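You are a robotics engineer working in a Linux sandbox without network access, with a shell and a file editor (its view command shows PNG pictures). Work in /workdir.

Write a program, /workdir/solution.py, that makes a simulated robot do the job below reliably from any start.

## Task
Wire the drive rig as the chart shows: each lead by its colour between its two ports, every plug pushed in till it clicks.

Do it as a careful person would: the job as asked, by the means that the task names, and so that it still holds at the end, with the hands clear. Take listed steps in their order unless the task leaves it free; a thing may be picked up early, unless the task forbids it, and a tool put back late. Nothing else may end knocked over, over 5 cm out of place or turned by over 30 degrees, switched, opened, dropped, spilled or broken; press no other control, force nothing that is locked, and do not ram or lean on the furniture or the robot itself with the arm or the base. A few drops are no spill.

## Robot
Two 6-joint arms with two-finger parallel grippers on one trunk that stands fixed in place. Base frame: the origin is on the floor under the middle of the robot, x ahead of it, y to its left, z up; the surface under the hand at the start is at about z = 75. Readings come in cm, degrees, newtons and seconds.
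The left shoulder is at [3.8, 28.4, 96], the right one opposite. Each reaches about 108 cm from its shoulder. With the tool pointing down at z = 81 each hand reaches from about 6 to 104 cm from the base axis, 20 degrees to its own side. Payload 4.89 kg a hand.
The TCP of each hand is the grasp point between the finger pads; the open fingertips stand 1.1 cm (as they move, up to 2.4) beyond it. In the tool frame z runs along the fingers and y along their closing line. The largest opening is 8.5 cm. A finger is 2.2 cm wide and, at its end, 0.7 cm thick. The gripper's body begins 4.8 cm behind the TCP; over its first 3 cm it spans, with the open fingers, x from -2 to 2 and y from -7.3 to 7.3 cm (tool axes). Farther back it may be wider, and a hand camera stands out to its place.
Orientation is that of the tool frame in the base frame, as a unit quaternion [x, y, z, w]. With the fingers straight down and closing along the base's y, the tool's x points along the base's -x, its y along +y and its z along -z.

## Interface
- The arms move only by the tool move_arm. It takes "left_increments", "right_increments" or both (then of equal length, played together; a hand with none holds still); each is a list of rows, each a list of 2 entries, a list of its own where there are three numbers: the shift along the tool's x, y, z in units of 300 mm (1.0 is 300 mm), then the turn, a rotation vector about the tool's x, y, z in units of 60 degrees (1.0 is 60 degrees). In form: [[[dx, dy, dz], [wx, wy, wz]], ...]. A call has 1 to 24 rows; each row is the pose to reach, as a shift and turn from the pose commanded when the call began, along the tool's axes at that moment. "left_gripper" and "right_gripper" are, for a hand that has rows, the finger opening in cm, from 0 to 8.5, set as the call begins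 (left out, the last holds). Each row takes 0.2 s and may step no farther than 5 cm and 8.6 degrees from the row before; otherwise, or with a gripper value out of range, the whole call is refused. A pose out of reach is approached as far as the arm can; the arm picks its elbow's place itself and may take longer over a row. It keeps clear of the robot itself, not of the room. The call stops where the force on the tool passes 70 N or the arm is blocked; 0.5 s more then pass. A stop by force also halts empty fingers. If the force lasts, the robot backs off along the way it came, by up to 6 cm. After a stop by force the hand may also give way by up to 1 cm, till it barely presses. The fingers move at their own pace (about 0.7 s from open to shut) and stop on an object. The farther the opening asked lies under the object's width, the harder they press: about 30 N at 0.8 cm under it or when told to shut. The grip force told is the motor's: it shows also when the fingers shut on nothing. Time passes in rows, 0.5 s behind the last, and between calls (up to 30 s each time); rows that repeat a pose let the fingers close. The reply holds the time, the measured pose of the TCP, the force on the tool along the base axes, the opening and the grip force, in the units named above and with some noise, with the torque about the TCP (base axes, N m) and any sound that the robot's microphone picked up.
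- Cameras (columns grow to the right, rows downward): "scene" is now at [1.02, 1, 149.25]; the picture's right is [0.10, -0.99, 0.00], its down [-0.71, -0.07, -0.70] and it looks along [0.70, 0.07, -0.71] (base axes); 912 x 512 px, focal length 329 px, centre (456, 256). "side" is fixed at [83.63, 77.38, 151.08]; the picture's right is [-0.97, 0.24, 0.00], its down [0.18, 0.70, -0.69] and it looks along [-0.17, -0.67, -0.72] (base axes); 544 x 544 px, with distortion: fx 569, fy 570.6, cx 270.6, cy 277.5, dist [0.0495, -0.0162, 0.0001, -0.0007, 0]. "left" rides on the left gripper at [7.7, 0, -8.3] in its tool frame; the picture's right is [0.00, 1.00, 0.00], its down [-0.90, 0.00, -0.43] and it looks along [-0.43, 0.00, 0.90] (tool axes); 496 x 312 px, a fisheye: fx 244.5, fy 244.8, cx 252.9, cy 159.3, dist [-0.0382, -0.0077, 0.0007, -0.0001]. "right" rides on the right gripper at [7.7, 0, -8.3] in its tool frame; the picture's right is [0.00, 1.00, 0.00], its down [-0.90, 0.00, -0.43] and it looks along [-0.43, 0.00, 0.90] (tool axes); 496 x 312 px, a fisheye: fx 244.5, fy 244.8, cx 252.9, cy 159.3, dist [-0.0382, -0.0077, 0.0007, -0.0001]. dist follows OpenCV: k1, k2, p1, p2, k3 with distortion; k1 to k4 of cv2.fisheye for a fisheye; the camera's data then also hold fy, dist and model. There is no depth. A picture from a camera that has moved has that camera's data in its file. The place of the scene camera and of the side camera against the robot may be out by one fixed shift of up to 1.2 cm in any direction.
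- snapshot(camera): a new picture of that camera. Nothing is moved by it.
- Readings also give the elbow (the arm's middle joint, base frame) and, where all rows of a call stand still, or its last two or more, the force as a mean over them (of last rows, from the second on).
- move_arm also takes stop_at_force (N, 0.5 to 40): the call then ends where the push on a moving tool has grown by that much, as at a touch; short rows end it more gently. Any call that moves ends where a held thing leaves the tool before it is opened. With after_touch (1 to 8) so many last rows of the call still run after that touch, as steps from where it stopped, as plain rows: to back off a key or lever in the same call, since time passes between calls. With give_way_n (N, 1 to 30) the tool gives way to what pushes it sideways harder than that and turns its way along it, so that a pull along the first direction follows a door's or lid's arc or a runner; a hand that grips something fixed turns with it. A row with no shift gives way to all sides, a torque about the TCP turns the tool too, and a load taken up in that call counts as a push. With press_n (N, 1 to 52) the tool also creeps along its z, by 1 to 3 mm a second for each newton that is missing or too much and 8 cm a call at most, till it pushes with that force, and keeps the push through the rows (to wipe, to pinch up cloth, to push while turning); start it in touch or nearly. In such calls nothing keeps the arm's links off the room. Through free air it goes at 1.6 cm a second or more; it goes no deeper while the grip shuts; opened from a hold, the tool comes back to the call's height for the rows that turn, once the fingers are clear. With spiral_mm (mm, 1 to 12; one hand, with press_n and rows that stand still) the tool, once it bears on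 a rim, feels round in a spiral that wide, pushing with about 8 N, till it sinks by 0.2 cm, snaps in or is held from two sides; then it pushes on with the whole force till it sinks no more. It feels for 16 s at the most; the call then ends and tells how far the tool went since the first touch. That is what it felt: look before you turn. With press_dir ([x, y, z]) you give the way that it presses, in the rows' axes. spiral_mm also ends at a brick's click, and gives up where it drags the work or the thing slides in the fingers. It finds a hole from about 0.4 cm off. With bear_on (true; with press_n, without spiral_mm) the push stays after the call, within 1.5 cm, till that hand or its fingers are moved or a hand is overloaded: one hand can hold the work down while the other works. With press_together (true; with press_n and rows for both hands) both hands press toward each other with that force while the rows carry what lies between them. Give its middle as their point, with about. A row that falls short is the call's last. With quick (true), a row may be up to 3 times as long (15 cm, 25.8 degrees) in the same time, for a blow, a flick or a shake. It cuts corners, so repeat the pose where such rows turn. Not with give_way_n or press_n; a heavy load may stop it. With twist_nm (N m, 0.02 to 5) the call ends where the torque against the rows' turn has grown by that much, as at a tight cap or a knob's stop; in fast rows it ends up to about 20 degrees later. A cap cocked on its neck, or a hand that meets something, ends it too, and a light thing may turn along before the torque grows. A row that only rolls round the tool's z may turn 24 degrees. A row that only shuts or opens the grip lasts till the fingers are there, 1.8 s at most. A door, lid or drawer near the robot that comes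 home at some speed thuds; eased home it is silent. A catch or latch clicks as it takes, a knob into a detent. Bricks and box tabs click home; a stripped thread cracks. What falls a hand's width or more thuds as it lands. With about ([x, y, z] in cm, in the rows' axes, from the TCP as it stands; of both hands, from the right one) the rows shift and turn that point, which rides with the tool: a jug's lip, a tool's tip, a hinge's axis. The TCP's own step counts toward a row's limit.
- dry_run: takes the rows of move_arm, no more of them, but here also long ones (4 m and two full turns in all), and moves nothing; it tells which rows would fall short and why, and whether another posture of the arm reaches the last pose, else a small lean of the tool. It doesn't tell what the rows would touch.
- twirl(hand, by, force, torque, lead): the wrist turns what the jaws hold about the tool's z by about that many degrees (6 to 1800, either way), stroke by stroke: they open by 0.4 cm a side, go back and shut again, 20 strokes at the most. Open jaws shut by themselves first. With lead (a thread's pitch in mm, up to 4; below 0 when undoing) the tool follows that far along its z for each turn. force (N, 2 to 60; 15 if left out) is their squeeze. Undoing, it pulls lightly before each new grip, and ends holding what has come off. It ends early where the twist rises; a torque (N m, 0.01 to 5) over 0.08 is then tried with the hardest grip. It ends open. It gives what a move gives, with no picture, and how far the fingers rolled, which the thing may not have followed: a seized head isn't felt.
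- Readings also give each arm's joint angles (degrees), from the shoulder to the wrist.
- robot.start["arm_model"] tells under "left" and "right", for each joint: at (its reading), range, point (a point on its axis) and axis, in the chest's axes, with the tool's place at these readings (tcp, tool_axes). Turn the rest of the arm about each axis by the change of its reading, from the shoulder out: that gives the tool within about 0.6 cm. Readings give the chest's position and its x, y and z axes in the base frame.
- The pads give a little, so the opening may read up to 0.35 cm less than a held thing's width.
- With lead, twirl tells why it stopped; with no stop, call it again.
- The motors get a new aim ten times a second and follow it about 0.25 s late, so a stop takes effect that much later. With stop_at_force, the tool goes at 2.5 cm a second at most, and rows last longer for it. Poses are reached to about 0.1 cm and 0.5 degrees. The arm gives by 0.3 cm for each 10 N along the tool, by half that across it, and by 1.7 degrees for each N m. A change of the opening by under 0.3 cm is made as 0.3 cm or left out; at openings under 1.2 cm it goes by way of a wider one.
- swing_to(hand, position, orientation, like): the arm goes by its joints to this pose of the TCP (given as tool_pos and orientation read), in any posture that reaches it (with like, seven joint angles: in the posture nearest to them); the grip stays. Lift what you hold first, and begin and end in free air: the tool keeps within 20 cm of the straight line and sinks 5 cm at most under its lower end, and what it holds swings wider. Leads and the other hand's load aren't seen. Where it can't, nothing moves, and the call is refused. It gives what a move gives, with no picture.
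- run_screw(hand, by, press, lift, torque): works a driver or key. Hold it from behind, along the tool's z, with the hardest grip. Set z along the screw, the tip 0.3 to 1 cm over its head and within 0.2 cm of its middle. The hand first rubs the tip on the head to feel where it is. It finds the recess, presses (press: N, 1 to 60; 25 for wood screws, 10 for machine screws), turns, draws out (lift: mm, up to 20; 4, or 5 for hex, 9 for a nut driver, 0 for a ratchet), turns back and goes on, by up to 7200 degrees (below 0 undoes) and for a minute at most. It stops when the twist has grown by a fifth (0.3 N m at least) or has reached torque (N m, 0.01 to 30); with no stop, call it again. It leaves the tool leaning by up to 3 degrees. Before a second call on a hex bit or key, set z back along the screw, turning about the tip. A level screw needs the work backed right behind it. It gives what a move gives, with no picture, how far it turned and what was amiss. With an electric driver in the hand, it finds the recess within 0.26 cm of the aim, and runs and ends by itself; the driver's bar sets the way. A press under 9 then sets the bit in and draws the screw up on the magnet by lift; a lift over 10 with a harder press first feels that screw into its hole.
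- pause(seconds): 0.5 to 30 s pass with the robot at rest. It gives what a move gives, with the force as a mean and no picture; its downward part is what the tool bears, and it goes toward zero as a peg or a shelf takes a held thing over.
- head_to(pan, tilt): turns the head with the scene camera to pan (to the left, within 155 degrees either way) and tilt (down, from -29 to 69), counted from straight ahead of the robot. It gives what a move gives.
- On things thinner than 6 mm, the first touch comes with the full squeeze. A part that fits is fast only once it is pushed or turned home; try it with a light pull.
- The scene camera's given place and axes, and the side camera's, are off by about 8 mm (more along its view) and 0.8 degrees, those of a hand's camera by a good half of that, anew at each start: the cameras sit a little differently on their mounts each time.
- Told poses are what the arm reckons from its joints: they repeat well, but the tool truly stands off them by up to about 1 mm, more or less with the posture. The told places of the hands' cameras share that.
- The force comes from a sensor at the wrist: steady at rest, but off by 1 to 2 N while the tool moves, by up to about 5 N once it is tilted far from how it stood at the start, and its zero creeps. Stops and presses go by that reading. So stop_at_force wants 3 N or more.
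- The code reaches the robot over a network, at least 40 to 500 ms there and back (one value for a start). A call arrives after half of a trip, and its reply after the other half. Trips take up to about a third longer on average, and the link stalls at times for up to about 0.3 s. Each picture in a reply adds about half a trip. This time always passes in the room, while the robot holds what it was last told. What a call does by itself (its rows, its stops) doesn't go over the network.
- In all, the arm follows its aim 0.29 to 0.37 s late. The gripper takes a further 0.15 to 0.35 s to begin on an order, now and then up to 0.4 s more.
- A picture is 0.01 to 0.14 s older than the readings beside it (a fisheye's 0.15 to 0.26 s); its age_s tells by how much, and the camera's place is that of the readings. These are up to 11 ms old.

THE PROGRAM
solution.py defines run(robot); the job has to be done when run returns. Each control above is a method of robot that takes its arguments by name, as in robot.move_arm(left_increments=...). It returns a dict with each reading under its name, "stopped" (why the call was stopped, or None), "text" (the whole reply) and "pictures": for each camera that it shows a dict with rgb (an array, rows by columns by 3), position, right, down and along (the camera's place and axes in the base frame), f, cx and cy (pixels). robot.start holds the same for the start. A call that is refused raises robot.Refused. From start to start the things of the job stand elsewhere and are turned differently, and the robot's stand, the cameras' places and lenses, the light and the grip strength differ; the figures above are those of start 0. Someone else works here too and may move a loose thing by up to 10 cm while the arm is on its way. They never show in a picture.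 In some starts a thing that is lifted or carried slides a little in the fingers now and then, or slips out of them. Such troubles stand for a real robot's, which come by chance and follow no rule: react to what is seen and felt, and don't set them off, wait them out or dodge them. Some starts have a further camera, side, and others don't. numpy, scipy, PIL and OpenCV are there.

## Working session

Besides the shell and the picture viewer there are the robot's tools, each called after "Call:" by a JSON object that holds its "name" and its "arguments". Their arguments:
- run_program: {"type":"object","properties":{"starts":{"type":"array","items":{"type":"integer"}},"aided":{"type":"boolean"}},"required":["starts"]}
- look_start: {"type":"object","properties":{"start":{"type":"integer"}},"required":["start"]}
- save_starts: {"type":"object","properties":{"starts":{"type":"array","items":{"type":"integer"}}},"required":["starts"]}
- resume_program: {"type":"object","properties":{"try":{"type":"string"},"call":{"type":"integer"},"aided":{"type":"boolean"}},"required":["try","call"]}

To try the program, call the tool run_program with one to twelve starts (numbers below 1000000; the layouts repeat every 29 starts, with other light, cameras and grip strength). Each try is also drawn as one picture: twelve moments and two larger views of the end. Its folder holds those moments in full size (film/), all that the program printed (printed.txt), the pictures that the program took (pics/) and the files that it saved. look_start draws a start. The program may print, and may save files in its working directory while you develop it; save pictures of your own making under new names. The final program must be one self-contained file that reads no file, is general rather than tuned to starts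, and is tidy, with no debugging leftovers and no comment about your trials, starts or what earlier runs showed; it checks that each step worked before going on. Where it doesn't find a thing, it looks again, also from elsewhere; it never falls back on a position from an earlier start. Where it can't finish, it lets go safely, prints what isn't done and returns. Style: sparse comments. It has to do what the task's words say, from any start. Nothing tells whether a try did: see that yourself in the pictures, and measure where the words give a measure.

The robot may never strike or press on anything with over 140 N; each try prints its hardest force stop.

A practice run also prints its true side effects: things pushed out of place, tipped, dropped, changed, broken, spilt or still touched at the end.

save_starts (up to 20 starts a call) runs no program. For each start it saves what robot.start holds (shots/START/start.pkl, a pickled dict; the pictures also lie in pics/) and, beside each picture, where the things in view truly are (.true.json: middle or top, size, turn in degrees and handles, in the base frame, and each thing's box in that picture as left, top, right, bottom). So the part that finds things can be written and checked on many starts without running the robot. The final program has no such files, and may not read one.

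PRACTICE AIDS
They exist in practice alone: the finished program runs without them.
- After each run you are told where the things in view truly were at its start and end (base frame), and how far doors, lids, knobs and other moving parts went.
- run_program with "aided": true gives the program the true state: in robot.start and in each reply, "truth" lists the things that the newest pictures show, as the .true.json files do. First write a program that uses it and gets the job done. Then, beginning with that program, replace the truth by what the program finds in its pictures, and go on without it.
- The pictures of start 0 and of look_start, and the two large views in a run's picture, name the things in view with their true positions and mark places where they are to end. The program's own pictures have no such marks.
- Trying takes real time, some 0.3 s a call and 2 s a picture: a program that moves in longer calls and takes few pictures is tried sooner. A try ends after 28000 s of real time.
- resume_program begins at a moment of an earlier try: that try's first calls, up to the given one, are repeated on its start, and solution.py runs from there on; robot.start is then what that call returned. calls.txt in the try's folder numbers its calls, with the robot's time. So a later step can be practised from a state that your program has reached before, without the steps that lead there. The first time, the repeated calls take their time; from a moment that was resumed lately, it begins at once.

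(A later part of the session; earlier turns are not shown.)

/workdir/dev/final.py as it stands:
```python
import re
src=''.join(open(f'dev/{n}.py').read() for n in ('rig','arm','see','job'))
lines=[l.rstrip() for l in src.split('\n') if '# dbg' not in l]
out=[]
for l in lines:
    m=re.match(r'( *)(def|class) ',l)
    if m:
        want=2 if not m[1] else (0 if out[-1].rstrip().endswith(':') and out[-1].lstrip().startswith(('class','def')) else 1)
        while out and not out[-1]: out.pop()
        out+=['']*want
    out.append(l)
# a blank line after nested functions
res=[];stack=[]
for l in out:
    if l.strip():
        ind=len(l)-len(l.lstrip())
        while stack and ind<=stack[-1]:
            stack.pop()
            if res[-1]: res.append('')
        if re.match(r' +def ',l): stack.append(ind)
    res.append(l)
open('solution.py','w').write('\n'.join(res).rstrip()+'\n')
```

Call:
{"name": "run_program", "arguments": {"starts": [87,88,89,90,91,92,93,94,95,96,97,98], "aided": true}}

```text
start 87: the program ran to its end; ended at 896 s after 433 calls; force stops 0; side effects: none; picture: runs/020_start87/film.png
truly, at the start (base frame, cm): red lead middle [75.4, 27.8, 75.3]; red plug middle [78.5, 44.0, 75.7], turned -11.0 degrees; red plug middle [72.4, 11.7, 75.7], turned 169.0 degrees; yellow lead middle [61.3, -15.4, 75.3]; yellow plug middle [66.0, 0.3, 75.7], turned -17.0 degrees; yellow plug middle [56.5, -31.2, 75.7], turned 163.0 degrees; green lead middle [63.7, 29.8, 75.3]; green plug middle [68.7, 45.4, 75.7], turned -18.0 degrees; green plug middle [58.6, 14.2, 75.7], turned 162.0 degrees; blue lead middle [80.8, -23.1, 75.3]; blue plug middle [77.0, -6.9, 75.7], turned 12.0 degrees; blue plug middle [84.5, -39.3, 75.7], turned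 -167.0 degrees; white lead middle [76.3, -15.7, 75.3]; white plug middle [79.6, 0.6, 75.7], turned -9.0 degrees; white plug middle [72.8, -31.9, 75.7], turned 168.0 degrees
truly, at the end (base frame, cm): red lead middle [76.1, 27.9, 77.0]; red plug middle [83.6, 37.5, 78.6], turned -90.0 degrees; red plug middle [83.6, 18.5, 78.6], turned -90.0 degrees; yellow lead middle [75.3, 20.7, 77.0]; yellow plug middle [83.6, 28.0, 78.6], turned -90.0 degrees; yellow plug middle [83.6, 13.5, 78.6], turned -90.0 degrees; green lead middle [75.3, 1.2, 76.8]; green plug middle [83.6, 8.5, 78.6], turned -90.0 degrees; green plug middle [83.6, -6.0, 78.6], turned -90.0 degrees; blue lead middle [76.1, -6.0, 77.2]; blue plug middle [83.8, 3.5, 78.6], turned -90.0 degrees; blue plug middle [83.8, -15.5, 78.6], turned -90.0 degrees; white lead middle [74.8, -25.3, 76.9]; white plug middle [83.8, -20.5, 78.6], turned -90.0 degrees; white plug middle [83.8, -30.0, 78.6], turned -90.0 degrees
All five leads are plugged in.

start 88: the program ran to its end; ended at 795 s after 439 calls; force stops 0; side effects: none; picture: runs/020_start88/film.png
truly, at the start (base frame, cm): red lead middle [86.6, 12.6, 75.3]; red plug middle [87.2, 29.0, 75.7], turned -2.0 degrees; red plug middle [86.0, -3.8, 75.7], turned 178.0 degrees; yellow lead middle [60.8, -13.7, 75.3]; yellow plug middle [63.5, 2.5, 75.7], turned -10.0 degrees; yellow plug middle [58.0, -29.9, 75.7], turned 170.0 degrees; green lead middle [67.8, 22.4, 75.3]; green plug middle [65.3, 38.6, 75.7], turned 9.0 degrees; green plug middle [70.2, 6.2, 75.7], turned -171.0 degrees; blue lead middle [83.0, -21.2, 75.3]; blue plug middle [81.8, -4.7, 75.7], turned 4.0 degrees; blue plug middle [84.2, -37.8, 75.7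], turned -176.0 degrees; white lead middle [68.5, -18.5, 75.3]; white plug middle [72.3, -2.3, 75.7], turned -13.0 degrees; white plug middle [64.6, -34.6, 75.7], turned 167.0 degrees
truly, at the end (base frame, cm): red lead middle [81.1, 22.9, 77.0]; red plug middle [88.6, 32.5, 78.6], turned -90.0 degrees; red plug middle [88.6, 13.5, 78.6], turned -90.0 degrees; yellow lead middle [80.3, 15.8, 76.9]; yellow plug middle [88.6, 23.0, 78.6], turned -90.0 degrees; yellow plug middle [88.6, 8.5, 78.5], turned -90.0 degrees; green lead middle [80.2, -3.7, 77.0]; green plug middle [88.6, 3.5, 78.6], turned -90.0 degrees; green plug middle [88.6, -11.0, 78.6], turned -90.0 degrees; blue lead middle [81.1, -11.0, 77.0]; blue plug middle [88.8, -1.5, 78.6], turned -90.0 degrees; blue plug middle [88.8, -20.5, 78.6], turned -90.0 degrees; white lead middle [79.8, -30.3, 76.8]; white plug middle [88.8, -25.5, 78.6], turned -90.0 degrees; white plug middle [88.8, -35.0, 78.6], turned -90.0 degrees
All five leads are plugged in.

start 89: the program ran to its end; ended at 883 s after 483 calls; force stops 0; side effects: none; picture: runs/020_start89/film.png
truly, at the start (base frame, cm): red lead middle [80.6, 41.3, 75.3]; red plug middle [86.0, 56.8, 75.7], turned -19.0 degrees; red plug middle [75.2, 25.8, 75.7], turned 161.0 degrees; yellow lead middle [53.6, -7.6, 75.3]; yellow plug middle [53.0, 8.8, 75.7], turned 2.0 degrees; yellow plug middle [54.1, -24.0, 75.7], turned -178.0 degrees; green lead middle [70.5, 29.3, 75.3]; green plug middle [76.8, 44.5, 75.7], turned -23.0 degrees; green plug middle [64.2, 14.2, 75.7], turned 157.0 degrees; blue lead middle [82.9, -5.7, 75.3]; blue plug middle [82.7, 10.9, 75.7], turned 0.0 degrees; blue plug middle [83.0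, -22.3, 75.7], turned -180.0 degrees; white lead middle [75.1, -14.1, 75.3]; white plug middle [70.3, 1.8, 75.7], turned 17.0 degrees; white plug middle [79.8, -30.0, 75.7], turned -163.0 degrees
truly, at the end (base frame, cm): red lead middle [76.1, 33.0, 77.0]; red plug middle [83.6, 42.5, 78.6], turned -90.0 degrees; red plug middle [83.6, 23.5, 78.6], turned -90.0 degrees; yellow lead middle [75.3, 25.8, 76.9]; yellow plug middle [83.6, 33.0, 78.6], turned -90.0 degrees; yellow plug middle [83.6, 18.5, 78.6], turned -90.0 degrees; green lead middle [75.2, 6.3, 77.0]; green plug middle [83.6, 13.5, 78.6], turned -90.0 degrees; green plug middle [83.6, -1.0, 78.6], turned -90.0 degrees; blue lead middle [76.1, -1.0, 77.1]; blue plug middle [83.8, 8.5, 78.6], turned -90.0 degrees; blue plug middle [83.8, -10.5, 78.6], turned -90.0 degrees; white lead middle [74.8, -20.3, 76.9]; white plug middle [83.8, -15.5, 78.6], turned -90.0 degrees; white plug middle [83.8, -25.0, 78.6], turned -90.0 degrees
All five leads are plugged in.

start 90: the program ran to its end; ended at 753 s after 443 calls; force stops 0; side effects: none; picture: runs/020_start90/film.png
truly, at the start (base frame, cm): red lead middle [68.7, 13.6, 75.3]; red plug middle [71.9, 29.7, 75.7], turned -11.0 degrees; red plug middle [65.6, -2.6, 75.7], turned 169.0 degrees; yellow lead middle [53.6, -20.6, 75.3]; yellow plug middle [53.5, -4.1, 75.7], turned 0.0 degrees; yellow plug middle [53.7, -37.0, 75.7], turned -180.0 degrees; green lead middle [54.1, 4.9, 75.3]; green plug middle [51.9, 21.2, 75.7], turned 8.0 degrees; green plug middle [56.3, -11.4, 75.7], turned -172.0 degrees; blue lead middle [78.0, -24.6, 75.3]; blue plug middle [77.4, -8.0, 75.7], turned 2.0 degrees; blue plug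 middle [78.6, -41.2, 75.7], turned -178.0 degrees; white lead middle [74.1, -36.5, 75.3]; white plug middle [73.6, -19.9, 75.7], turned 2.0 degrees; white plug middle [74.6, -53.0, 75.7], turned -178.0 degrees
truly, at the end (base frame, cm): red lead middle [71.2, 13.0, 77.0]; red plug middle [78.6, 22.5, 78.6], turned -90.0 degrees; red plug middle [78.6, 3.5, 78.6], turned -90.0 degrees; yellow lead middle [70.4, 6.2, 77.0]; yellow plug middle [78.6, 13.0, 78.6], turned -90.0 degrees; yellow plug middle [78.6, -1.5, 78.6], turned -90.0 degrees; green lead middle [70.2, -13.7, 77.0]; green plug middle [78.6, -6.5, 78.6], turned -90.0 degrees; green plug middle [78.6, -21.0, 78.6], turned -90.0 degrees; blue lead middle [71.1, -20.9, 77.1]; blue plug middle [78.8, -11.5, 78.6], turned -90.0 degrees; blue plug middle [78.8, -30.5, 78.6], turned -90.0 degrees; white lead middle [69.8, -40.2, 76.9]; white plug middle [78.8, -35.5, 78.6], turned -90.0 degrees; white plug middle [78.8, -45.0, 78.6], turned -90.0 degrees
All five leads are plugged in.

start 91: the program ran to its end; ended at 723 s after 398 calls; force stops 0; side effects: none; picture: runs/020_start91/film.png
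truly, at the start (base frame, cm): red lead middle [73.7, 15.6, 75.3]; red plug middle [73.6, 32.1, 75.7], turned 1.0 degrees; red plug middle [73.9, -0.8, 75.7], turned -179.0 degrees; yellow lead middle [50.3, -14.4, 75.3]; yellow plug middle [48.7, 1.9, 75.7], turned 5.0 degrees; yellow plug middle [51.8, -30.8, 75.7], turned -175.0 degrees; green lead middle [60.9, 6.2, 75.3]; green plug middle [66.3, 21.7, 75.7], turned -19.0 degrees; green plug middle [55.4, -9.3, 75.7], turned 161.0 degrees; blue lead middle [78.5, -24.2, 75.3]; blue plug middle [79.1, -7.6, 75.7], turned -2.0 degrees; blue plug middle [77.9, -40.8, 75.7], turned 178.0 degrees; white lead middle [64.1, -28.3, 75.3]; white plug middle [66.3, -11.9, 75.7], turned -8.0 degrees; white plug middle [61.8, -44.8, 75.7], turned 172.0 degrees
truly, at the end (base frame, cm): red lead middle [76.1, 17.9, 77.1]; red plug middle [83.6, 27.5, 78.6], turned -90.0 degrees; red plug middle [83.6, 8.5, 78.6], turned -90.0 degrees; yellow lead middle [75.3, 10.8, 77.1]; yellow plug middle [83.6, 18.0, 78.6], turned -90.0 degrees; yellow plug middle [83.6, 3.5, 78.6], turned -90.0 degrees; green lead middle [75.2, -8.8, 77.0]; green plug middle [83.6, -1.5, 78.6], turned -90.0 degrees; green plug middle [83.6, -16.0, 78.6], turned -90.0 degrees; blue lead middle [76.1, -16.0, 77.1]; blue plug middle [83.8, -6.5, 78.6], turned -90.0 degrees; blue plug middle [83.8, -25.5, 78.6], turned -90.0 degrees; white lead middle [74.8, -35.2, 76.8]; white plug middle [83.8, -30.5, 78.6], turned -90.0 degrees; white plug middle [83.8, -40.0, 78.6], turned -90.0 degrees
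All five leads are plugged in.

start 92: the program ran to its end; ended at 755 s after 445 calls; force stops 0; side effects: none; picture: runs/020_start92/film.png
truly, at the start (base frame, cm): red lead middle [70.4, 36.0, 75.3]; red plug middle [71.1, 52.4, 75.7], turned -2.0 degrees; red plug middle [69.7, 19.6, 75.7], turned 178.0 degrees; yellow lead middle [61.5, -10.2, 75.4]; yellow plug middle [60.8, 6.2, 75.7], turned 2.0 degrees; yellow plug middle [61.8, -26.5, 75.7], turned 176.0 degrees; green lead middle [51.2, 19.0, 75.3]; green plug middle [50.6, 35.4, 75.7], turned 2.0 degrees; green plug middle [51.8, 2.6, 75.7], turned -178.0 degrees; blue lead middle [75.5, -3.3, 75.3]; blue plug middle [76.2, 13.3, 75.7], turned -3.0 degrees; blue plug middle [74.7, -19.9, 75.7], turned 177.0 degrees; white lead middle [63.4, -14.7, 75.3]; white plug middle [68.3, 1.1, 75.7], turned -12.0 degrees; white plug middle [57.4, -30.2, 75.7], turned 163.0 degrees
truly, at the end (base frame, cm): red lead middle [71.1, 33.0, 77.1]; red plug middle [78.6, 42.5, 78.6], turned -90.0 degrees; red plug middle [78.6, 23.5, 78.6], turned -90.0 degrees; yellow lead middle [70.3, 25.7, 77.0]; yellow plug middle [78.6, 33.0, 78.6], turned -90.0 degrees; yellow plug middle [78.6, 18.5, 78.6], turned -90.0 degrees; green lead middle [70.3, 6.2, 77.0]; green plug middle [78.6, 13.5, 78.6], turned -90.0 degrees; green plug middle [78.6, -1.0, 78.6], turned -90.0 degrees; blue lead middle [71.1, -1.0, 77.1]; blue plug middle [78.8, 8.5, 78.6], turned -90.0 degrees; blue plug middle [78.8, -10.5, 78.6], turned -90.0 degrees; white lead middle [69.8, -20.3, 76.9]; white plug middle [78.8, -15.5, 78.6], turned -90.0 degrees; white plug middle [78.8, -25.0, 78.6], turned -90.0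 degrees
All five leads are plugged in.

start 93: the program ran to its end; ended at 810 s after 481 calls; force stops 0; side effects: none; picture: runs/020_start93/film.png
truly, at the start (base frame, cm): red lead middle [75.7, 24.4, 75.3]; red plug middle [74.5, 40.8, 75.7], turned 4.0 degrees; red plug middle [76.9, 8.0, 75.7], turned -176.0 degrees; yellow lead middle [49.3, -22.7, 75.3]; yellow plug middle [50.0, -6.3, 75.7], turned -3.0 degrees; yellow plug middle [48.6, -39.1, 75.7], turned 177.0 degrees; green lead middle [60.6, 6.3, 75.3]; green plug middle [65.1, 22.1, 75.7], turned -16.0 degrees; green plug middle [56.1, -9.5, 75.7], turned 164.0 degrees; blue lead middle [75.7, -23.6, 75.3]; blue plug middle [77.3, -7.1, 75.7], turned -6.0 degrees; blue plug middle [74.0, -40.1, 75.7], turned 174.0 degrees; white lead middle [61.0, -18.6, 75.3]; white plug middle [60.9, -2.0, 75.7], turned 0.0 degrees; white plug middle [61.0, -35.2, 75.7], turned -180.0 degrees
truly, at the end (base frame, cm): red lead middle [71.1, 18.0, 77.3]; red plug middle [78.6, 27.5, 78.6], turned -90.0 degrees; red plug middle [78.6, 8.5, 78.6], turned -90.0 degrees; yellow lead middle [70.3, 10.8, 76.9]; yellow plug middle [78.6, 18.0, 78.6], turned -90.0 degrees; yellow plug middle [78.6, 3.5, 78.6], turned -90.0 degrees; green lead middle [70.3, -8.8, 76.9]; green plug middle [78.6, -1.5, 78.6], turned -90.0 degrees; green plug middle [78.6, -16.0, 78.6], turned -90.0 degrees; blue lead middle [71.3, -15.8, 76.7]; blue plug middle [78.8, -6.5, 78.6], turned -90.0 degrees; blue plug middle [78.8, -25.5, 78.6], turned -90.0 degrees; white lead middle [69.8, -35.2, 76.8]; white plug middle [78.8, -30.5, 78.6], turned -90.0 degrees; white plug middle [78.8, -40.0, 78.6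], turned -90.0 degrees
All five leads are plugged in.

start 94: the program ran to its end; ended at 893 s after 529 calls; force stops 0; side effects: none; picture: runs/020_start94/film.png
truly, at the start (base frame, cm): red lead middle [89.2, 19.8, 75.3]; red plug middle [89.2, 36.2, 75.7], turned 0.0 degrees; red plug middle [89.1, 3.3, 75.7], turned 180.0 degrees; yellow lead middle [61.4, -1.8, 75.3]; yellow plug middle [60.8, 14.6, 75.7], turned 2.0 degrees; yellow plug middle [62.0, -18.2, 75.7], turned -178.0 degrees; green lead middle [71.5, 34.0, 75.3]; green plug middle [75.1, 50.0, 75.7], turned -13.0 degrees; green plug middle [67.9, 18.0, 75.7], turned 167.0 degrees; blue lead middle [69.6, -5.9, 75.3]; blue plug middle [68.3, 10.6, 75.7], turned 5.0 degrees; blue plug middle [70.9, -22.5, 75.7], turned -175.0 degrees; white lead middle [80.7, -0.8, 75.3]; white plug middle [86.0, 14.9, 75.7], turned -19.0 degrees; white plug middle [75.3, -16.5, 75.7], turned 161.0 degrees
truly, at the end (base frame, cm): red lead middle [81.1, 32.9, 77.1]; red plug middle [88.6, 42.5, 78.6], turned -90.0 degrees; red plug middle [88.6, 23.5, 78.6], turned -90.0 degrees; yellow lead middle [80.3, 25.7, 77.1]; yellow plug middle [88.6, 33.0, 78.6], turned -90.0 degrees; yellow plug middle [88.6, 18.5, 78.6], turned -89.0 degrees; green lead middle [80.3, 6.2, 76.9]; green plug middle [88.6, 13.5, 78.6], turned -90.0 degrees; green plug middle [88.6, -1.0, 78.6], turned -90.0 degrees; blue lead middle [81.1, -1.0, 77.3]; blue plug middle [88.8, 8.5, 78.6], turned -90.0 degrees; blue plug middle [88.8, -10.5, 78.6], turned -90.0 degrees; white lead middle [79.8, -20.2, 76.9]; white plug middle [88.8, -15.5, 78.6], turned -90.0 degrees; white plug middle [88.8,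 -25.0, 78.6], turned -90.0 degrees
All five leads are plugged in.

start 95: the program ran to its end; ended at 859 s after 454 calls; force stops 0; side effects: none; picture: runs/020_start95/film.png
truly, at the start (base frame, cm): red lead middle [82.3, 23.0, 75.3]; red plug middle [75.8, 38.0, 75.7], turned 13.0 degrees; red plug middle [87.3, 7.8, 75.7], turned -175.0 degrees; yellow lead middle [63.1, -9.7, 75.3]; yellow plug middle [59.5, 6.3, 75.7], turned 13.0 degrees; yellow plug middle [66.7, -25.7, 75.7], turned -167.0 degrees; green lead middle [81.8, 13.8, 75.4]; green plug middle [85.1, 29.7, 75.7], turned -2.0 degrees; green plug middle [78.0, -2.1, 75.7], turned 177.0 degrees; blue lead middle [84.4, -23.1, 75.3]; blue plug middle [84.1, -6.6, 75.7], turned 1.0 degrees; blue plug middle [84.7, -39.8, 75.7], turned -179.0 degrees; white lead middle [70.5, -8.5, 75.3]; white plug middle [65.1, 7.2, 75.7], turned 19.0 degrees; white plug middle [75.9, -24.2, 75.7], turned -161.0 degrees
truly, at the end (base frame, cm): red lead middle [81.1, 27.9, 77.0]; red plug middle [88.6, 37.5, 78.6], turned -90.0 degrees; red plug middle [88.6, 18.5, 78.6], turned -90.0 degrees; yellow lead middle [80.3, 20.7, 76.9]; yellow plug middle [88.6, 28.0, 78.6], turned -90.0 degrees; yellow plug middle [88.6, 13.5, 78.6], turned -90.0 degrees; green lead middle [80.8, 1.7, 77.3]; green plug middle [88.6, 8.5, 78.6], turned -90.0 degrees; green plug middle [88.6, -6.0, 78.6], turned -90.0 degrees; blue lead middle [81.1, -6.0, 77.0]; blue plug middle [88.8, 3.5, 78.6], turned -90.0 degrees; blue plug middle [88.8, -15.5, 78.6], turned -90.0 degrees; white lead middle [79.8, -25.3, 76.8]; white plug middle [88.8, -20.5, 78.6], turned -90.0 degrees; white plug middle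 [88.8, -30.0, 78.6], turned -90.0 degrees
All five leads are plugged in.

start 96: the program ran to its end; ended at 891 s after 515 calls; force stops 0; side effects: none; picture: runs/020_start96/film.png
truly, at the start (base frame, cm): red lead middle [83.7, 0.4, 75.3]; red plug middle [83.2, 16.8, 75.7], turned 2.0 degrees; red plug middle [84.2, -16.0, 75.7], turned -178.0 degrees; yellow lead middle [57.7, -23.3, 75.3]; yellow plug middle [61.3, -7.3, 75.7], turned -13.0 degrees; yellow plug middle [54.1, -39.4, 75.7], turned 167.0 degrees; green lead middle [76.3, 14.4, 75.3]; green plug middle [73.2, 30.5, 75.7], turned 11.0 degrees; green plug middle [79.3, -1.8, 75.7], turned -169.0 degrees; blue lead middle [80.3, -26.5, 75.3]; blue plug middle [80.7, -9.9, 75.7], turned -1.0 degrees; blue plug middle [80.6, -43.1, 75.7], turned -174.0 degrees; white lead middle [80.2, -41.8, 75.3]; white plug middle [83.4, -25.6, 75.7], turned -11.0 degrees; white plug middle [77.0, -58.1, 75.7], turned 169.0 degrees
truly, at the end (base frame, cm): red lead middle [76.1, 13.0, 77.0]; red plug middle [83.6, 22.5, 78.6], turned -90.0 degrees; red plug middle [83.6, 3.5, 78.6], turned -90.0 degrees; yellow lead middle [75.3, 5.8, 77.0]; yellow plug middle [83.6, 13.0, 78.6], turned -90.0 degrees; yellow plug middle [83.6, -1.5, 78.6], turned -90.0 degrees; green lead middle [75.3, -13.6, 76.8]; green plug middle [83.6, -6.5, 78.6], turned -90.0 degrees; green plug middle [83.6, -21.0, 78.6], turned -90.0 degrees; blue lead middle [76.1, -21.0, 77.2]; blue plug middle [83.8, -11.5, 78.6], turned -90.0 degrees; blue plug middle [83.8, -30.5, 78.6], turned -90.0 degrees; white lead middle [74.8, -40.4, 76.9]; white plug middle [83.8, -35.5, 78.6], turned -90.0 degrees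; white plug middle [83.8, -45.0, 78.6], turned -90.0 degrees
All five leads are plugged in.

start 97: the program ran to its end; ended at 803 s after 470 calls; force stops 0; side effects: none; picture: runs/020_start97/film.png
truly, at the start (base frame, cm): red lead middle [83.6, 26.8, 75.3]; red plug middle [83.5, 43.2, 75.7], turned 0.0 degrees; red plug middle [83.7, 10.4, 75.7], turned -180.0 degrees; yellow lead middle [67.6, -24.4, 75.3]; yellow plug middle [72.2, -8.6, 75.7], turned -16.0 degrees; yellow plug middle [63.0, -40.1, 75.7], turned 164.0 degrees; green lead middle [73.9, 31.6, 75.3]; green plug middle [69.2, 47.3, 75.7], turned 17.0 degrees; green plug middle [78.6, 15.8, 75.7], turned -163.0 degrees; blue lead middle [77.8, -6.5, 75.3]; blue plug middle [73.6, 9.6, 75.7], turned 15.0 degrees; blue plug middle [81.9, -22.5, 75.7], turned -165.0 degrees; white lead middle [66.5, -15.5, 75.3]; white plug middle [68.6, 1.0, 75.7], turned -7.0 degrees; white plug middle [64.2, -31.9, 75.7], turned 171.0 degrees
truly, at the end (base frame, cm): red lead middle [76.1, 28.0, 77.1]; red plug middle [83.6, 37.5, 78.6], turned -90.0 degrees; red plug middle [83.6, 18.5, 78.6], turned -90.0 degrees; yellow lead middle [75.3, 20.7, 77.0]; yellow plug middle [83.6, 28.0, 78.6], turned -90.0 degrees; yellow plug middle [83.6, 13.5, 78.6], turned -90.0 degrees; green lead middle [75.3, 1.3, 76.8]; green plug middle [83.6, 8.5, 78.6], turned -90.0 degrees; green plug middle [83.6, -6.0, 78.6], turned -90.0 degrees; blue lead middle [76.1, -6.0, 77.2]; blue plug middle [83.8, 3.5, 78.6], turned -90.0 degrees; blue plug middle [83.8, -15.5, 78.6], turned -90.0 degrees; white lead middle [74.9, -25.6, 76.8]; white plug middle [83.8, -20.5, 78.6], turned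 -90.0 degrees; white plug middle [83.8, -30.0, 78.6], turned -90.0 degrees
All five leads are plugged in.

start 98: the program ran to its end; ended at 772 s after 437 calls; force stops 0; side effects: none; picture: runs/020_start98/film.png
truly, at the start (base frame, cm): red lead middle [66.5, 22.9, 75.3]; red plug middle [62.2, 38.8, 75.7], turned 15.0 degrees; red plug middle [70.8, 7.1, 75.7], turned -165.0 degrees; yellow lead middle [57.9, -18.0, 75.3]; yellow plug middle [54.3, -1.9, 75.7], turned 13.0 degrees; yellow plug middle [61.5, -34.0, 75.7], turned -167.0 degrees; green lead middle [69.4, 36.2, 75.3]; green plug middle [73.3, 52.1, 75.7], turned -12.0 degrees; green plug middle [63.6, 20.9, 75.7], turned 153.0 degrees; blue lead middle [72.6, -10.2, 75.3]; blue plug middle [77.9, 5.6, 75.7], turned -19.0 degrees; blue plug middle [67.2, -25.9, 75.7], turned 161.0 degrees; white lead middle [72.6, -20.0, 75.3]; white plug middle [72.0, -3.4, 75.7], turned 1.0 degrees; white plug middle [73.3, -36.6, 75.7], turned -178.0 degrees
truly, at the end (base frame, cm): red lead middle [76.1, 27.9, 77.1]; red plug middle [83.6, 37.5, 78.6], turned -90.0 degrees; red plug middle [83.6, 18.5, 78.6], turned -90.0 degrees; yellow lead middle [75.3, 20.7, 77.1]; yellow plug middle [83.6, 28.0, 78.6], turned -90.0 degrees; yellow plug middle [83.6, 13.5, 78.6], turned -90.0 degrees; green lead middle [75.2, 1.3, 76.9]; green plug middle [83.6, 8.5, 78.6], turned -90.0 degrees; green plug middle [83.6, -6.0, 78.6], turned -90.0 degrees; blue lead middle [76.1, -6.0, 77.0]; blue plug middle [83.8, 3.5, 78.6], turned -90.0 degrees; blue plug middle [83.8, -15.5, 78.6], turned -90.0 degrees; white lead middle [74.8, -25.2, 76.9]; white plug middle [83.8, -20.5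, 78.6], turned -90.0 degrees; white plug middle [83.8, -30.0, 78.6], turned -90.0 degrees
All five leads are plugged in.
```

```bash
cd /workdir && python3 dev/sum.py '020_*' | cut -c1-1500
```

```text
== runs/020_start87
; 36 r shi l side -6 40 >[-23 40 ] 29 0; 77 w shi r ends -5 -3 >[-27 -12 ] 43 0 w2.79; 118 b shi r ends -1 -43 >[-21 -42 ] -14 0 w2.79; 159 r ins l side -13 9 >2 |F10; 206 r ins l side -22 37 >0 |F14; 259 g ins l side -16 41 >4 |F12; 326 g ins l side -33 1 >6 |F22; 389 b ins r side -21 -18 >5 |F14; 449 b ins r side -14 -26 >7 |F21; 500 w ins r side -21 -36 >9 [-0.36 0.04 -0.1 ] |F12; 554 w ins r side -26 -15 >8 |F16; 612 y ins l side -19 -4 >1 |F14; 670 y ins l side -21 1 >3 |F12
C0 C1 C2 C3 C4 C5 C6 C7 C8 C9
END seated [0, 1, 2, 3, 4, 5, 6, 7, 8, 9] t 895.0  r2:-1.32 r0:-1.29 y3:-1.33 y1:-1.30 g6:-1.36 g4:-1.33 b7:-1.37 b5:-1.34 w9:-1.40 w8:-1.38
All five leads are plugged in.
== runs/020_start88
; 36 r shi l ends -3 30 >[-21 44 ] 23 0 w2.79; 80 b shi r ends -6 -36 >[-19 -30 ] -29 0 w2.79; 120 b ins r side -8 -1 >5 |F15; 172 b ins r side -18 -24 >7 |F12; 226 r ins l side -9 14 >2 |F17; 273 r ins l side -20 38 >0 |F14; 324 g ins r side -20 8 >6 |F15; 379 g ins l side -21 13 >4 |F16; 430 w ins r side -18 -2 >8 |F12; 486 w ins r side -27 -38 >9 |F10; 540 y ins l side -27 4 >1 |F17; 591 y ins l side -23 3 >3 [-0.08 0.02 -0.11] tilt 93  |F17
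C0 C1 C2 C3 C4 C5 C6 C7 C8 C9
END seated [0, 1, 2, 3, 4, 5, 6, 7, 8, 9] t 794.9  r2:-1.44 r0:-1.47 y3:-1.44 y1:-1.46 g6:-1.41 g4:-1.43 b7:-1.40 b5:-1.42 w9:-1.38 w8:-1.39
All five leads are plugged in.
== runs/020_start89
; 37 b shi l ends -2 2 >[-25 10 ] 30 0 w2.81; 82 w shi r ends -5 -39 >[-21 -44 ] -29 0 w2.81; 122 w ins r side -15 -12 >8 |F13; 177 w ins r side -21 -45 >9 |F12; 233 b ins r side -8 -17 >7 |F9; 281 b ins l side -21 3 >5 |F19; 337 g ins l side -9 34 >4 |F14; 395 g dra l cable -27 6 >[-19 -8 ] -2 0 w0.29; 434 g ins r side -23 -12 >6 |F19; 487 r ins l side -9 17 >2 |F15; 536 r shi l ends -4 39 >[-17 34 ] 49 0 w2.83; 574 r ins l side -17 34 >0 |F14; 622 y ins l side -32 0 >1 |F19; 677 y ins l side -23 3 >3 |F15
C0 C1 C2 C3 C4 C5 C6 C7 C8 C9
END seated [0, 1, 2, 3, 4, 5, 6, 7, 8, 9] t 882.3  r2:-1.37 r0:-1.37 y3:-1.36 y1:-1.37 g6:-1.36 g4:-1.36 b7:-1.35 b5:-1.36 w9:-1.35 w8:-1.35
All five leads are plugged in.
== runs/020_start90
; 29 w shi r side -6 -9 >[-19 -12 ] 25 0; 63 b shi l ends -3 3 >[-31 10 ] 37 0 w2.81; 101 r ins l side -15 9 >2 |F16; 145 r ins l side -8 40 >0 |F13; 184 b ins r side -10 -15 >7 |F10; 224 b ins r side -23 2 >5 [-0. 0.05 0.22] tilt 86  | | |F14; 295 y ins l side -27 5 >1 |F10; 343 y dra l cable -16 8 >[-19 28 ] -39 0 w0.16; 377 y ins l side -28 22 >3 |F12; 425 w ins r side -6 -41 >9 [-0.31 -0.01 -0.07] |F14; 467 w ins r side -19 -10 >8 |F19; 515 g ins r side -18 6 >6 |F12; 561 g ins l side -22 12 >4 |F18
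C0 C1 C2 C3 C4 C5 C6 C7 C8 C9
END seated [0, 1, 2, 3, 4, 5, 6, 7, 8, 9] t 752.5  r2:-1.46 r0:-1.49 y3:-1.45 y1:-1.47 g6:-1.41 g4:-1.44 b7:-1.39 b5:-1.43 w9:-1.36 w8:-1.38
All five leads are plugged in.
== runs/020_start91
; 36 b shi r side -7 -34 >[-27 -42 ] -28 0; 81 r ins l side -11 6 >2 |F12; 130 r ins l side -11 39 >0 |F11; 176 y ins l side -36 8 >1 |F18; 229 y ins l side -26 5 >3 |F20; 279 b ins r side -11 -14 >5 |F9; 325 b ins r side -23 -22 >7 |F13; 372 w ins r side -23 -38 >9 [-0.42 0.03 0.06] |F11; 422 w ins r side -18 -10 >8 |F11; 472 g ins l side -18 29 >4 |F13; 525 g ins r side -30 -6 >6 |F12
C0 C1 C2 C3 C4 C5 C6 C7 C8 C9
END seated [0, 1, 2, 3, 4, 5, 6, 7, 8, 9] t 723.0  r2:-1.45 r0:-1.52 y3:-1.43 y1:-1.48 g6:-1.36 g4:-1.41 b7:-1.33 b5:-1.39 w9:-1.27 w8:-1.31
All five leads are plugged in.
== runs/020_start92
; 33 b shi l ends -4 4 >[-23 8 ] 29 0 w2.81; 72 b shi r side -6 -19 >[-23 -24 ] -15 0; 114 r ins l side -10 11 >2 |F18; 163 r ins l side -10 40 >0 |F17; 208 b ins r side -23 -24 >7 | | |F16; 280 b ins l side -19 4 >5 |F12; 329 g ins r side -28 -6 >6 |F13; 375 g ins l side -25 10 >4 |F10; 420 y ins l side -19 -3 >1 |F17; 470 y ins l side -16 -1 >3 |F14; 512 w ins r side -22 -39 >9 |F11; 558 w ins r side -17 -9 >8 |F12
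C0 C1 C2 C3 C4 C5 C6 C7 C8 C9
END seated [0, 1, 2, 3, 4, 5, 6, 7, 8, 9] t 755.2  r2:-1.38 r0:-1.39 y3:-1.37 y1:-1.38 g6:-1.35 g4:-1.37 b7:-1.34 b5:-1.36 w9:-1.33 w8:-1.34
All five leads are plugged in.
== runs/020_start93
; 31 r shi l ends -3 14 >[-27 8 ] -35 0 w2.84; 71 b shi r ends -6 -33 >[-27 -40 ] -31 0 w2.81; 113 b ins r side -8 -14 >5 |F10; 161 b dra l cable -16 -20 >[-23 -8 ] -27 0 w0.29; 198 b ins r side -23 -13 >7 |F12; 248 w ins r side -21 -27 >9 |F16; 297 w ins r side -19 -10 >8 |F9; 347 y ins l side -30 0 >1 |F13; 397 y ins l side -24 3 >3 |F19; 441 g dra r cable -20 11 >[-37 -4 ] 47 0 w0.29; 482 r ins l side -13 30 >0 |F12; 518 r ins l side -28 15 >2 [-0.64 0.08 0.21] tilt 83  | |F16; 577 g ins r side -26 -12 >6 |F18; 621 g ins l side -23 11 >4 |F17
C0 C1 C2 C3 C4 C5 C6 C7 C8 C9
END seated [0, 1, 2, 3, 4, 5, 6, 7, 8, 9] t 810.3  r2:-1.30 r0:-1.27 y3:-1.31 y1:-1.28 g6:-1.34 g4:-1.32 b7:-1.36 b5:-1.33 w9:-1.38 w8:-1.37
All five leads are plugged in.
== runs/020_start94
; 27 r shi l ends -2 27 >[-23 42 ] 21 0 closesc0.56 w2.81; 64 r shi l side -6 14 >[-27 12 ] -44 0; 100 w shi l ends -4 6 >[-35 -10 ] 74 0 w2.81; 146 g ins l side -22 10 >6 |F10; 198 g ins l side -18 14 >4 |F10; 246 r ins l side -27 12 >2 |F15; 296 r ins l side -22 37 >0 |F13; 344 w ins r side -15 -33 >9 |F9; 384 w ins r side -29 -17 >8 [-0.84 -0.01 0.12] | | | | |
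white lead: it did not go home; 500 w dra r cable -21 -36 >[-13 -16 ] 13 0 w0.17; 534 w ins r side -14 -10 >8 |F9; 577 b ins l side -22 5 >5 |F13; 620 b ins r side -20 -24 >7 |F12; 663 y ins l side -29 5 >1 |F11; 710 y ins l side -23 3 >3 |F12
C0 C1 C2 C3 C4 C5 C6 C7 C8 C9
END seated [0, 1, 2, 3, 4, 5, 6, 7, 8, 9] t 893.1  r2:-1.28 r0:-1.25 y3:-1.29 y1:-1.27 g6:-1.33 g4:-1.30 b7:-1.34 b5:-1.31 w9:-1.37 w8:-1.35
All five leads are plugged in.
== runs/020_start95
; 30 b shi r ends -6 -11 >[-23 10 ] 19 0 w2.8; 71 g dra l cable -8 12 >[-33 -6 ] 69 0 w0.28; 114 r ins l side -18 24 >0 |F18; 160 r ins l side -11 8 >2 |F15; 204 y ins l side -23 -29 >3 |F10; 267 y shi l side -31 1 >[-17 28 ] -71 0; 309 y ins l side -17 28 >1 |F15; 353 w shi r side -14 -28 >[-21 -44 ] -14 0; 390 w ins r side -21 -44 >9 |F9; 438 w dra l cable -20 -17 >[-21 -26 ] 17 0 w0.32; 470 w ins r side -26 -21 >8 |F10; 520 b ins r side -12 -19 >7 |F13; 563 b ins l side -25 0 >5 [ 0.05 -0.02 0.13] tilt 93  |F17; 611 g ins r side -20 -10 >6 |F16; 657 g ins l side -19 8 >4 |F15
C0 C1 C2 C3 C4 C5 C6 C7 C8 C9
END seated [0, 1, 2, 3, 4, 5, 6, 7, 8, 9] t 858.2  r2:-1.45 r0:-1.51 y3:-1.44 y1:-1.48 g6:-1.37 g4:-1.42 b7:-1.34 b5:-1.40 w9:-1.30 w8:-1.33
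All five leads are plugged in.
== runs/020_start96
; 33 b shi l ends -4 1 >[-21 10 ] 26 0 w2.8; 72 g shi l ends -6 9 >[-33 -8 ] -34 0 w2.8; 117 r shi l ends -2 28 >[-23 44 ] 25 0 w2.8; 159 w dra r cable -11 -25 >[-37 -30 ] 27 0 w0.28; 202 g ins l side -16 19 >4 |F9; 249 g shi r side -31 -7 >[-29 6 ] 46 0; 287 g ins r side -30 5 >6 [-0.19 0.02 0.25] tilt 87  |F14; 342 r ins l side -9 15 >2 |F14; 386 r ins l side -21 37 >0 |F16; 432 b ins r side -27 -23 >7 [-0.02 -0.07 0.2 ] tilt 86  |F21; 485 b dra l cable -19 -1 >[-21 -12 ] 19 0 w0.28; 518 b ins r side -25 -8 >5 |F20; 569 y ins l side -24 4 >1 |F10; 616 y ins l side -25 5 >3 |F13; 660 w ins r side -25 -37 >9 |F18; 705 w ins r side -24 -18 >8 |F9
C0 C1 C2 C3 C4 C5 C6 C7 C8 C9
END seated [0, 1, 2, 3, 4, 5, 6, 7, 8, 9] t 890.6  r2:-1.37 r0:-1.40 y3:-1.36 y1:-1.38 g6:-1.32 g4:-1.35 b7:-1.31 b5:-1.34 w9:-1.28 w8:-1.30
All five leads are plugged in.
== runs/020_start97
; 26 g shi l side -6 12 >[-27 -6 ] -30 0; 65 r shi l ends -1 6 >[-31 8 ] -44 0 w3.73
red lead: the grip missed; 86 b shi r ends -3 -26 >[-25 -26 ] -39 0 w2.81; 120 r shi r ends -1 6 >[-31 8 ] -44 0 w2.83; 157 r ins l side -7 30 >0 |F13; 194 r ins l side -26 15 >2 |F20; 240 w shi r side -16 -3 >[-23 -12 ] 16 0; 273 b shi l side -11 2 >[-19 6 ] 4 0; 305 g ins l side -18 25 >4 |F10; 348 g ins r side -28 -9 >6 |F17; 394 b ins l side -19 7 >5 |F13; 438 b ins r side -21 -24 >7 |F12; 481 y ins l side -17 -13 >1 [-0.33 -0.02 0.06] |F18; 533 y ins l side -17 0 >3 |F16; 575 w ins r side -22 -39 >9 |F10; 618 w ins r side -23 -12 >8 |F18
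C0 C1 C2 C3 C4 C5 C6 C7 C8 C9
END seated [0, 1, 2, 3, 4, 5, 6, 7, 8, 9] t 802.6  r2:-1.38 r0:-1.42 y3:-1.38 y1:-1.40 g6:-1.34 g4:-1.37 b7:-1.33 b5:-1.36 w9:-1.30 w8:-1.32
All five leads are plugged in.
== runs/020_start98
; 34 w ins r side -12 -40 >9 |F12; 84 w ins r side -13 -8 >8 |F23; 138 b shi l side -7 1 >[-21 6 ] 27 0; 178 r shi l side -14 4 >[-21 12 ] -11 0; 217 b ins l side -21 6 >5 [ 0.06 0. -0.02] tilt 93  |F18; 269 b ins r side -17 -25 >7 |F10; 319 g ins l side -22 18 >6 [-0.06 -0.02 -0.05] tilt 94  |F16; 374 g ins l side -17 15 >4 |F16; 423 r ins l side -21 12 >2 |F10; 469 r ins l side -23 36 >0 |F15; 521 y ins l side -30 -6 >1 |F17; 577 y ins l side -22 2 >3 |F15
C0 C1 C2 C3 C4 C5 C6 C7 C8 C9
END seated [0, 1, 2, 3, 4, 5, 6, 7, 8, 9] t 771.7  r2:-1.45 r0:-1.44 y3:-1.45 y1:-1.45 g6:-1.46 g4:-1.45 b7:-1.46 b5:-1.46 w9:-1.47 w8:-1.46
All five leads are plugged in.
```

```bash
cd /workdir && python3 dev/final.py && python3 -m py_compile solution.py && cmp solution.py old/final_020.py && grep -nE "dbg|truth|pickle|open\(|Spy|tag\(" solution.py; grep -n "print(" solution.py; grep -n "#" solution.py; sed -n 1,50p solution.py
```

```text
1084:            print(f'{colour} lead: {reason}')
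1094:            print('The rig was not found.')
1120:        print(f'The robot refused a call: {reason}')
1125:    print(f'Not done: {", ".join(undone)}.' if undone else 'All five leads are plugged in.')
15:# Lengths are in cm and angles in degrees. The rig's frame has its origin on the table under the middle of the
16:# row of ports, x into the boxes and y to the left.
23:# The chart: each lead's two ports.
25:# The coloured boxes, with their middle and half width along y.
31:TAIL = 2.4  # from a plug's middle to its cable
32:LEAD = 33.7  # from one plug's middle to the other's
33:STRIDE = 0.5  # between the points of a traced cable
38:TIP = 2.4  # from the TCP to the nearly shut fingertips
42:# Views of the ports: x, y, z, yaw and pitch of the left hand, mirrored for the right.
44:# Views of the table: x, y and yaw of the left and the right hand.
47:# Offsets in y, z and pitch at which a plug is offered to its port.
626:            # The way cut across a loop, so lead it round the far bend.
"""Wires the drive rig: locates its ports, maps the leads with the hand cameras, and plugs them in one by one."""
from collections import Counter, namedtuple
from functools import partial
from itertools import product

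import cv2
import numpy as np
from scipy import ndimage
from scipy.optimize import least_squares
from scipy.sparse import csr_matrix
from scipy.sparse.csgraph import dijkstra
from scipy.spatial.distance import cdist
from scipy.spatial.transform import Rotation as Rot

# Lengths are in cm and angles in degrees. The rig's frame has its origin on the table under the middle of the
# row of ports, x into the boxes and y to the left.
TABLE = 75.0
PORTS = ('battery box OUT', 'left motor IN', 'motor driver POWER', 'motor driver LEFT', 'motor driver RIGHT',
         'motor driver SIGNAL', 'right motor IN', 'controller DRIVE', 'controller SENSOR', 'range finder OUT')
PORT_Y = np.array([33.75, 24.25, 14.75, 9.75, 4.75, -0.25, -9.75, -19.25, -24.25, -33.75])
PORT_Z = 3.6
FLAT_PORTS = (5, 7, 8, 9)
# The chart: each lead's two ports.
WIRING = {'red': (0, 2), 'yellow': (1, 3), 'green': (4, 6), 'blue': (5, 7), 'white': (8, 9)}
# The coloured boxes, with their middle and half width along y.
BOXES = (('yellow', 33.75, 4.2), ('red', 7.25, 10.6), ('green', -21.75, 5.4), ('blue', -33.75, 2.9))
BOX_TOP = 6.5
BOARD_HALF_WIDTH = 41.0

PLUG_HALF = np.array([1.38, 0.75, 0.7])
TAIL = 2.4  # from a plug's middle to its cable
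LEAD = 33.7  # from one plug's middle to the other's
STRIDE = 0.5  # between the points of a traced cable
FACE_PX = 0.04

HANDS = {'left': 1, 'right': -1}
DOWN = np.diag([-1.0, 1, -1])
TIP = 2.4  # from the TCP to the nearly shut fingertips
OPENING = {'side': 2.8, 'ends': 4.0, 'cable': 1.8}
GRIP_BACK = 0.25
CARRY = 5.5
# Views of the ports: x, y, z, yaw and pitch of the left hand, mirrored for the right.
PORT_VIEWS = ((-13, 24, 9, 0, 25), (-10, 22, 8, 35, 10), (-14, 18, 10, 0, 45), (-9, 19, 8, -35, 10), (-7, 17, 6.5, 0, 10))
# Views of the table: x, y and yaw of the left and the right hand.
TABLE_VIEWS = (((-12, 7, 0), (-12, -41, 0)), ((-12, 32, 0), (-12, -17, 0)), ((-39, 26, 0), (-39, -26, 0)),
               ((-24, 36, 70), (-24, -36, -70)), ((-16, 18, -50), (-16, -18, 50)))
# Offsets in y, z and pitch at which a plug is offered to its port.
PROBES = ((0, 0, 0), (0, 0.12, 6), (0, -0.17, 0), (0.15, 0, 0), (-0.15, 0, 0))
MOST_STEPS = 70
```

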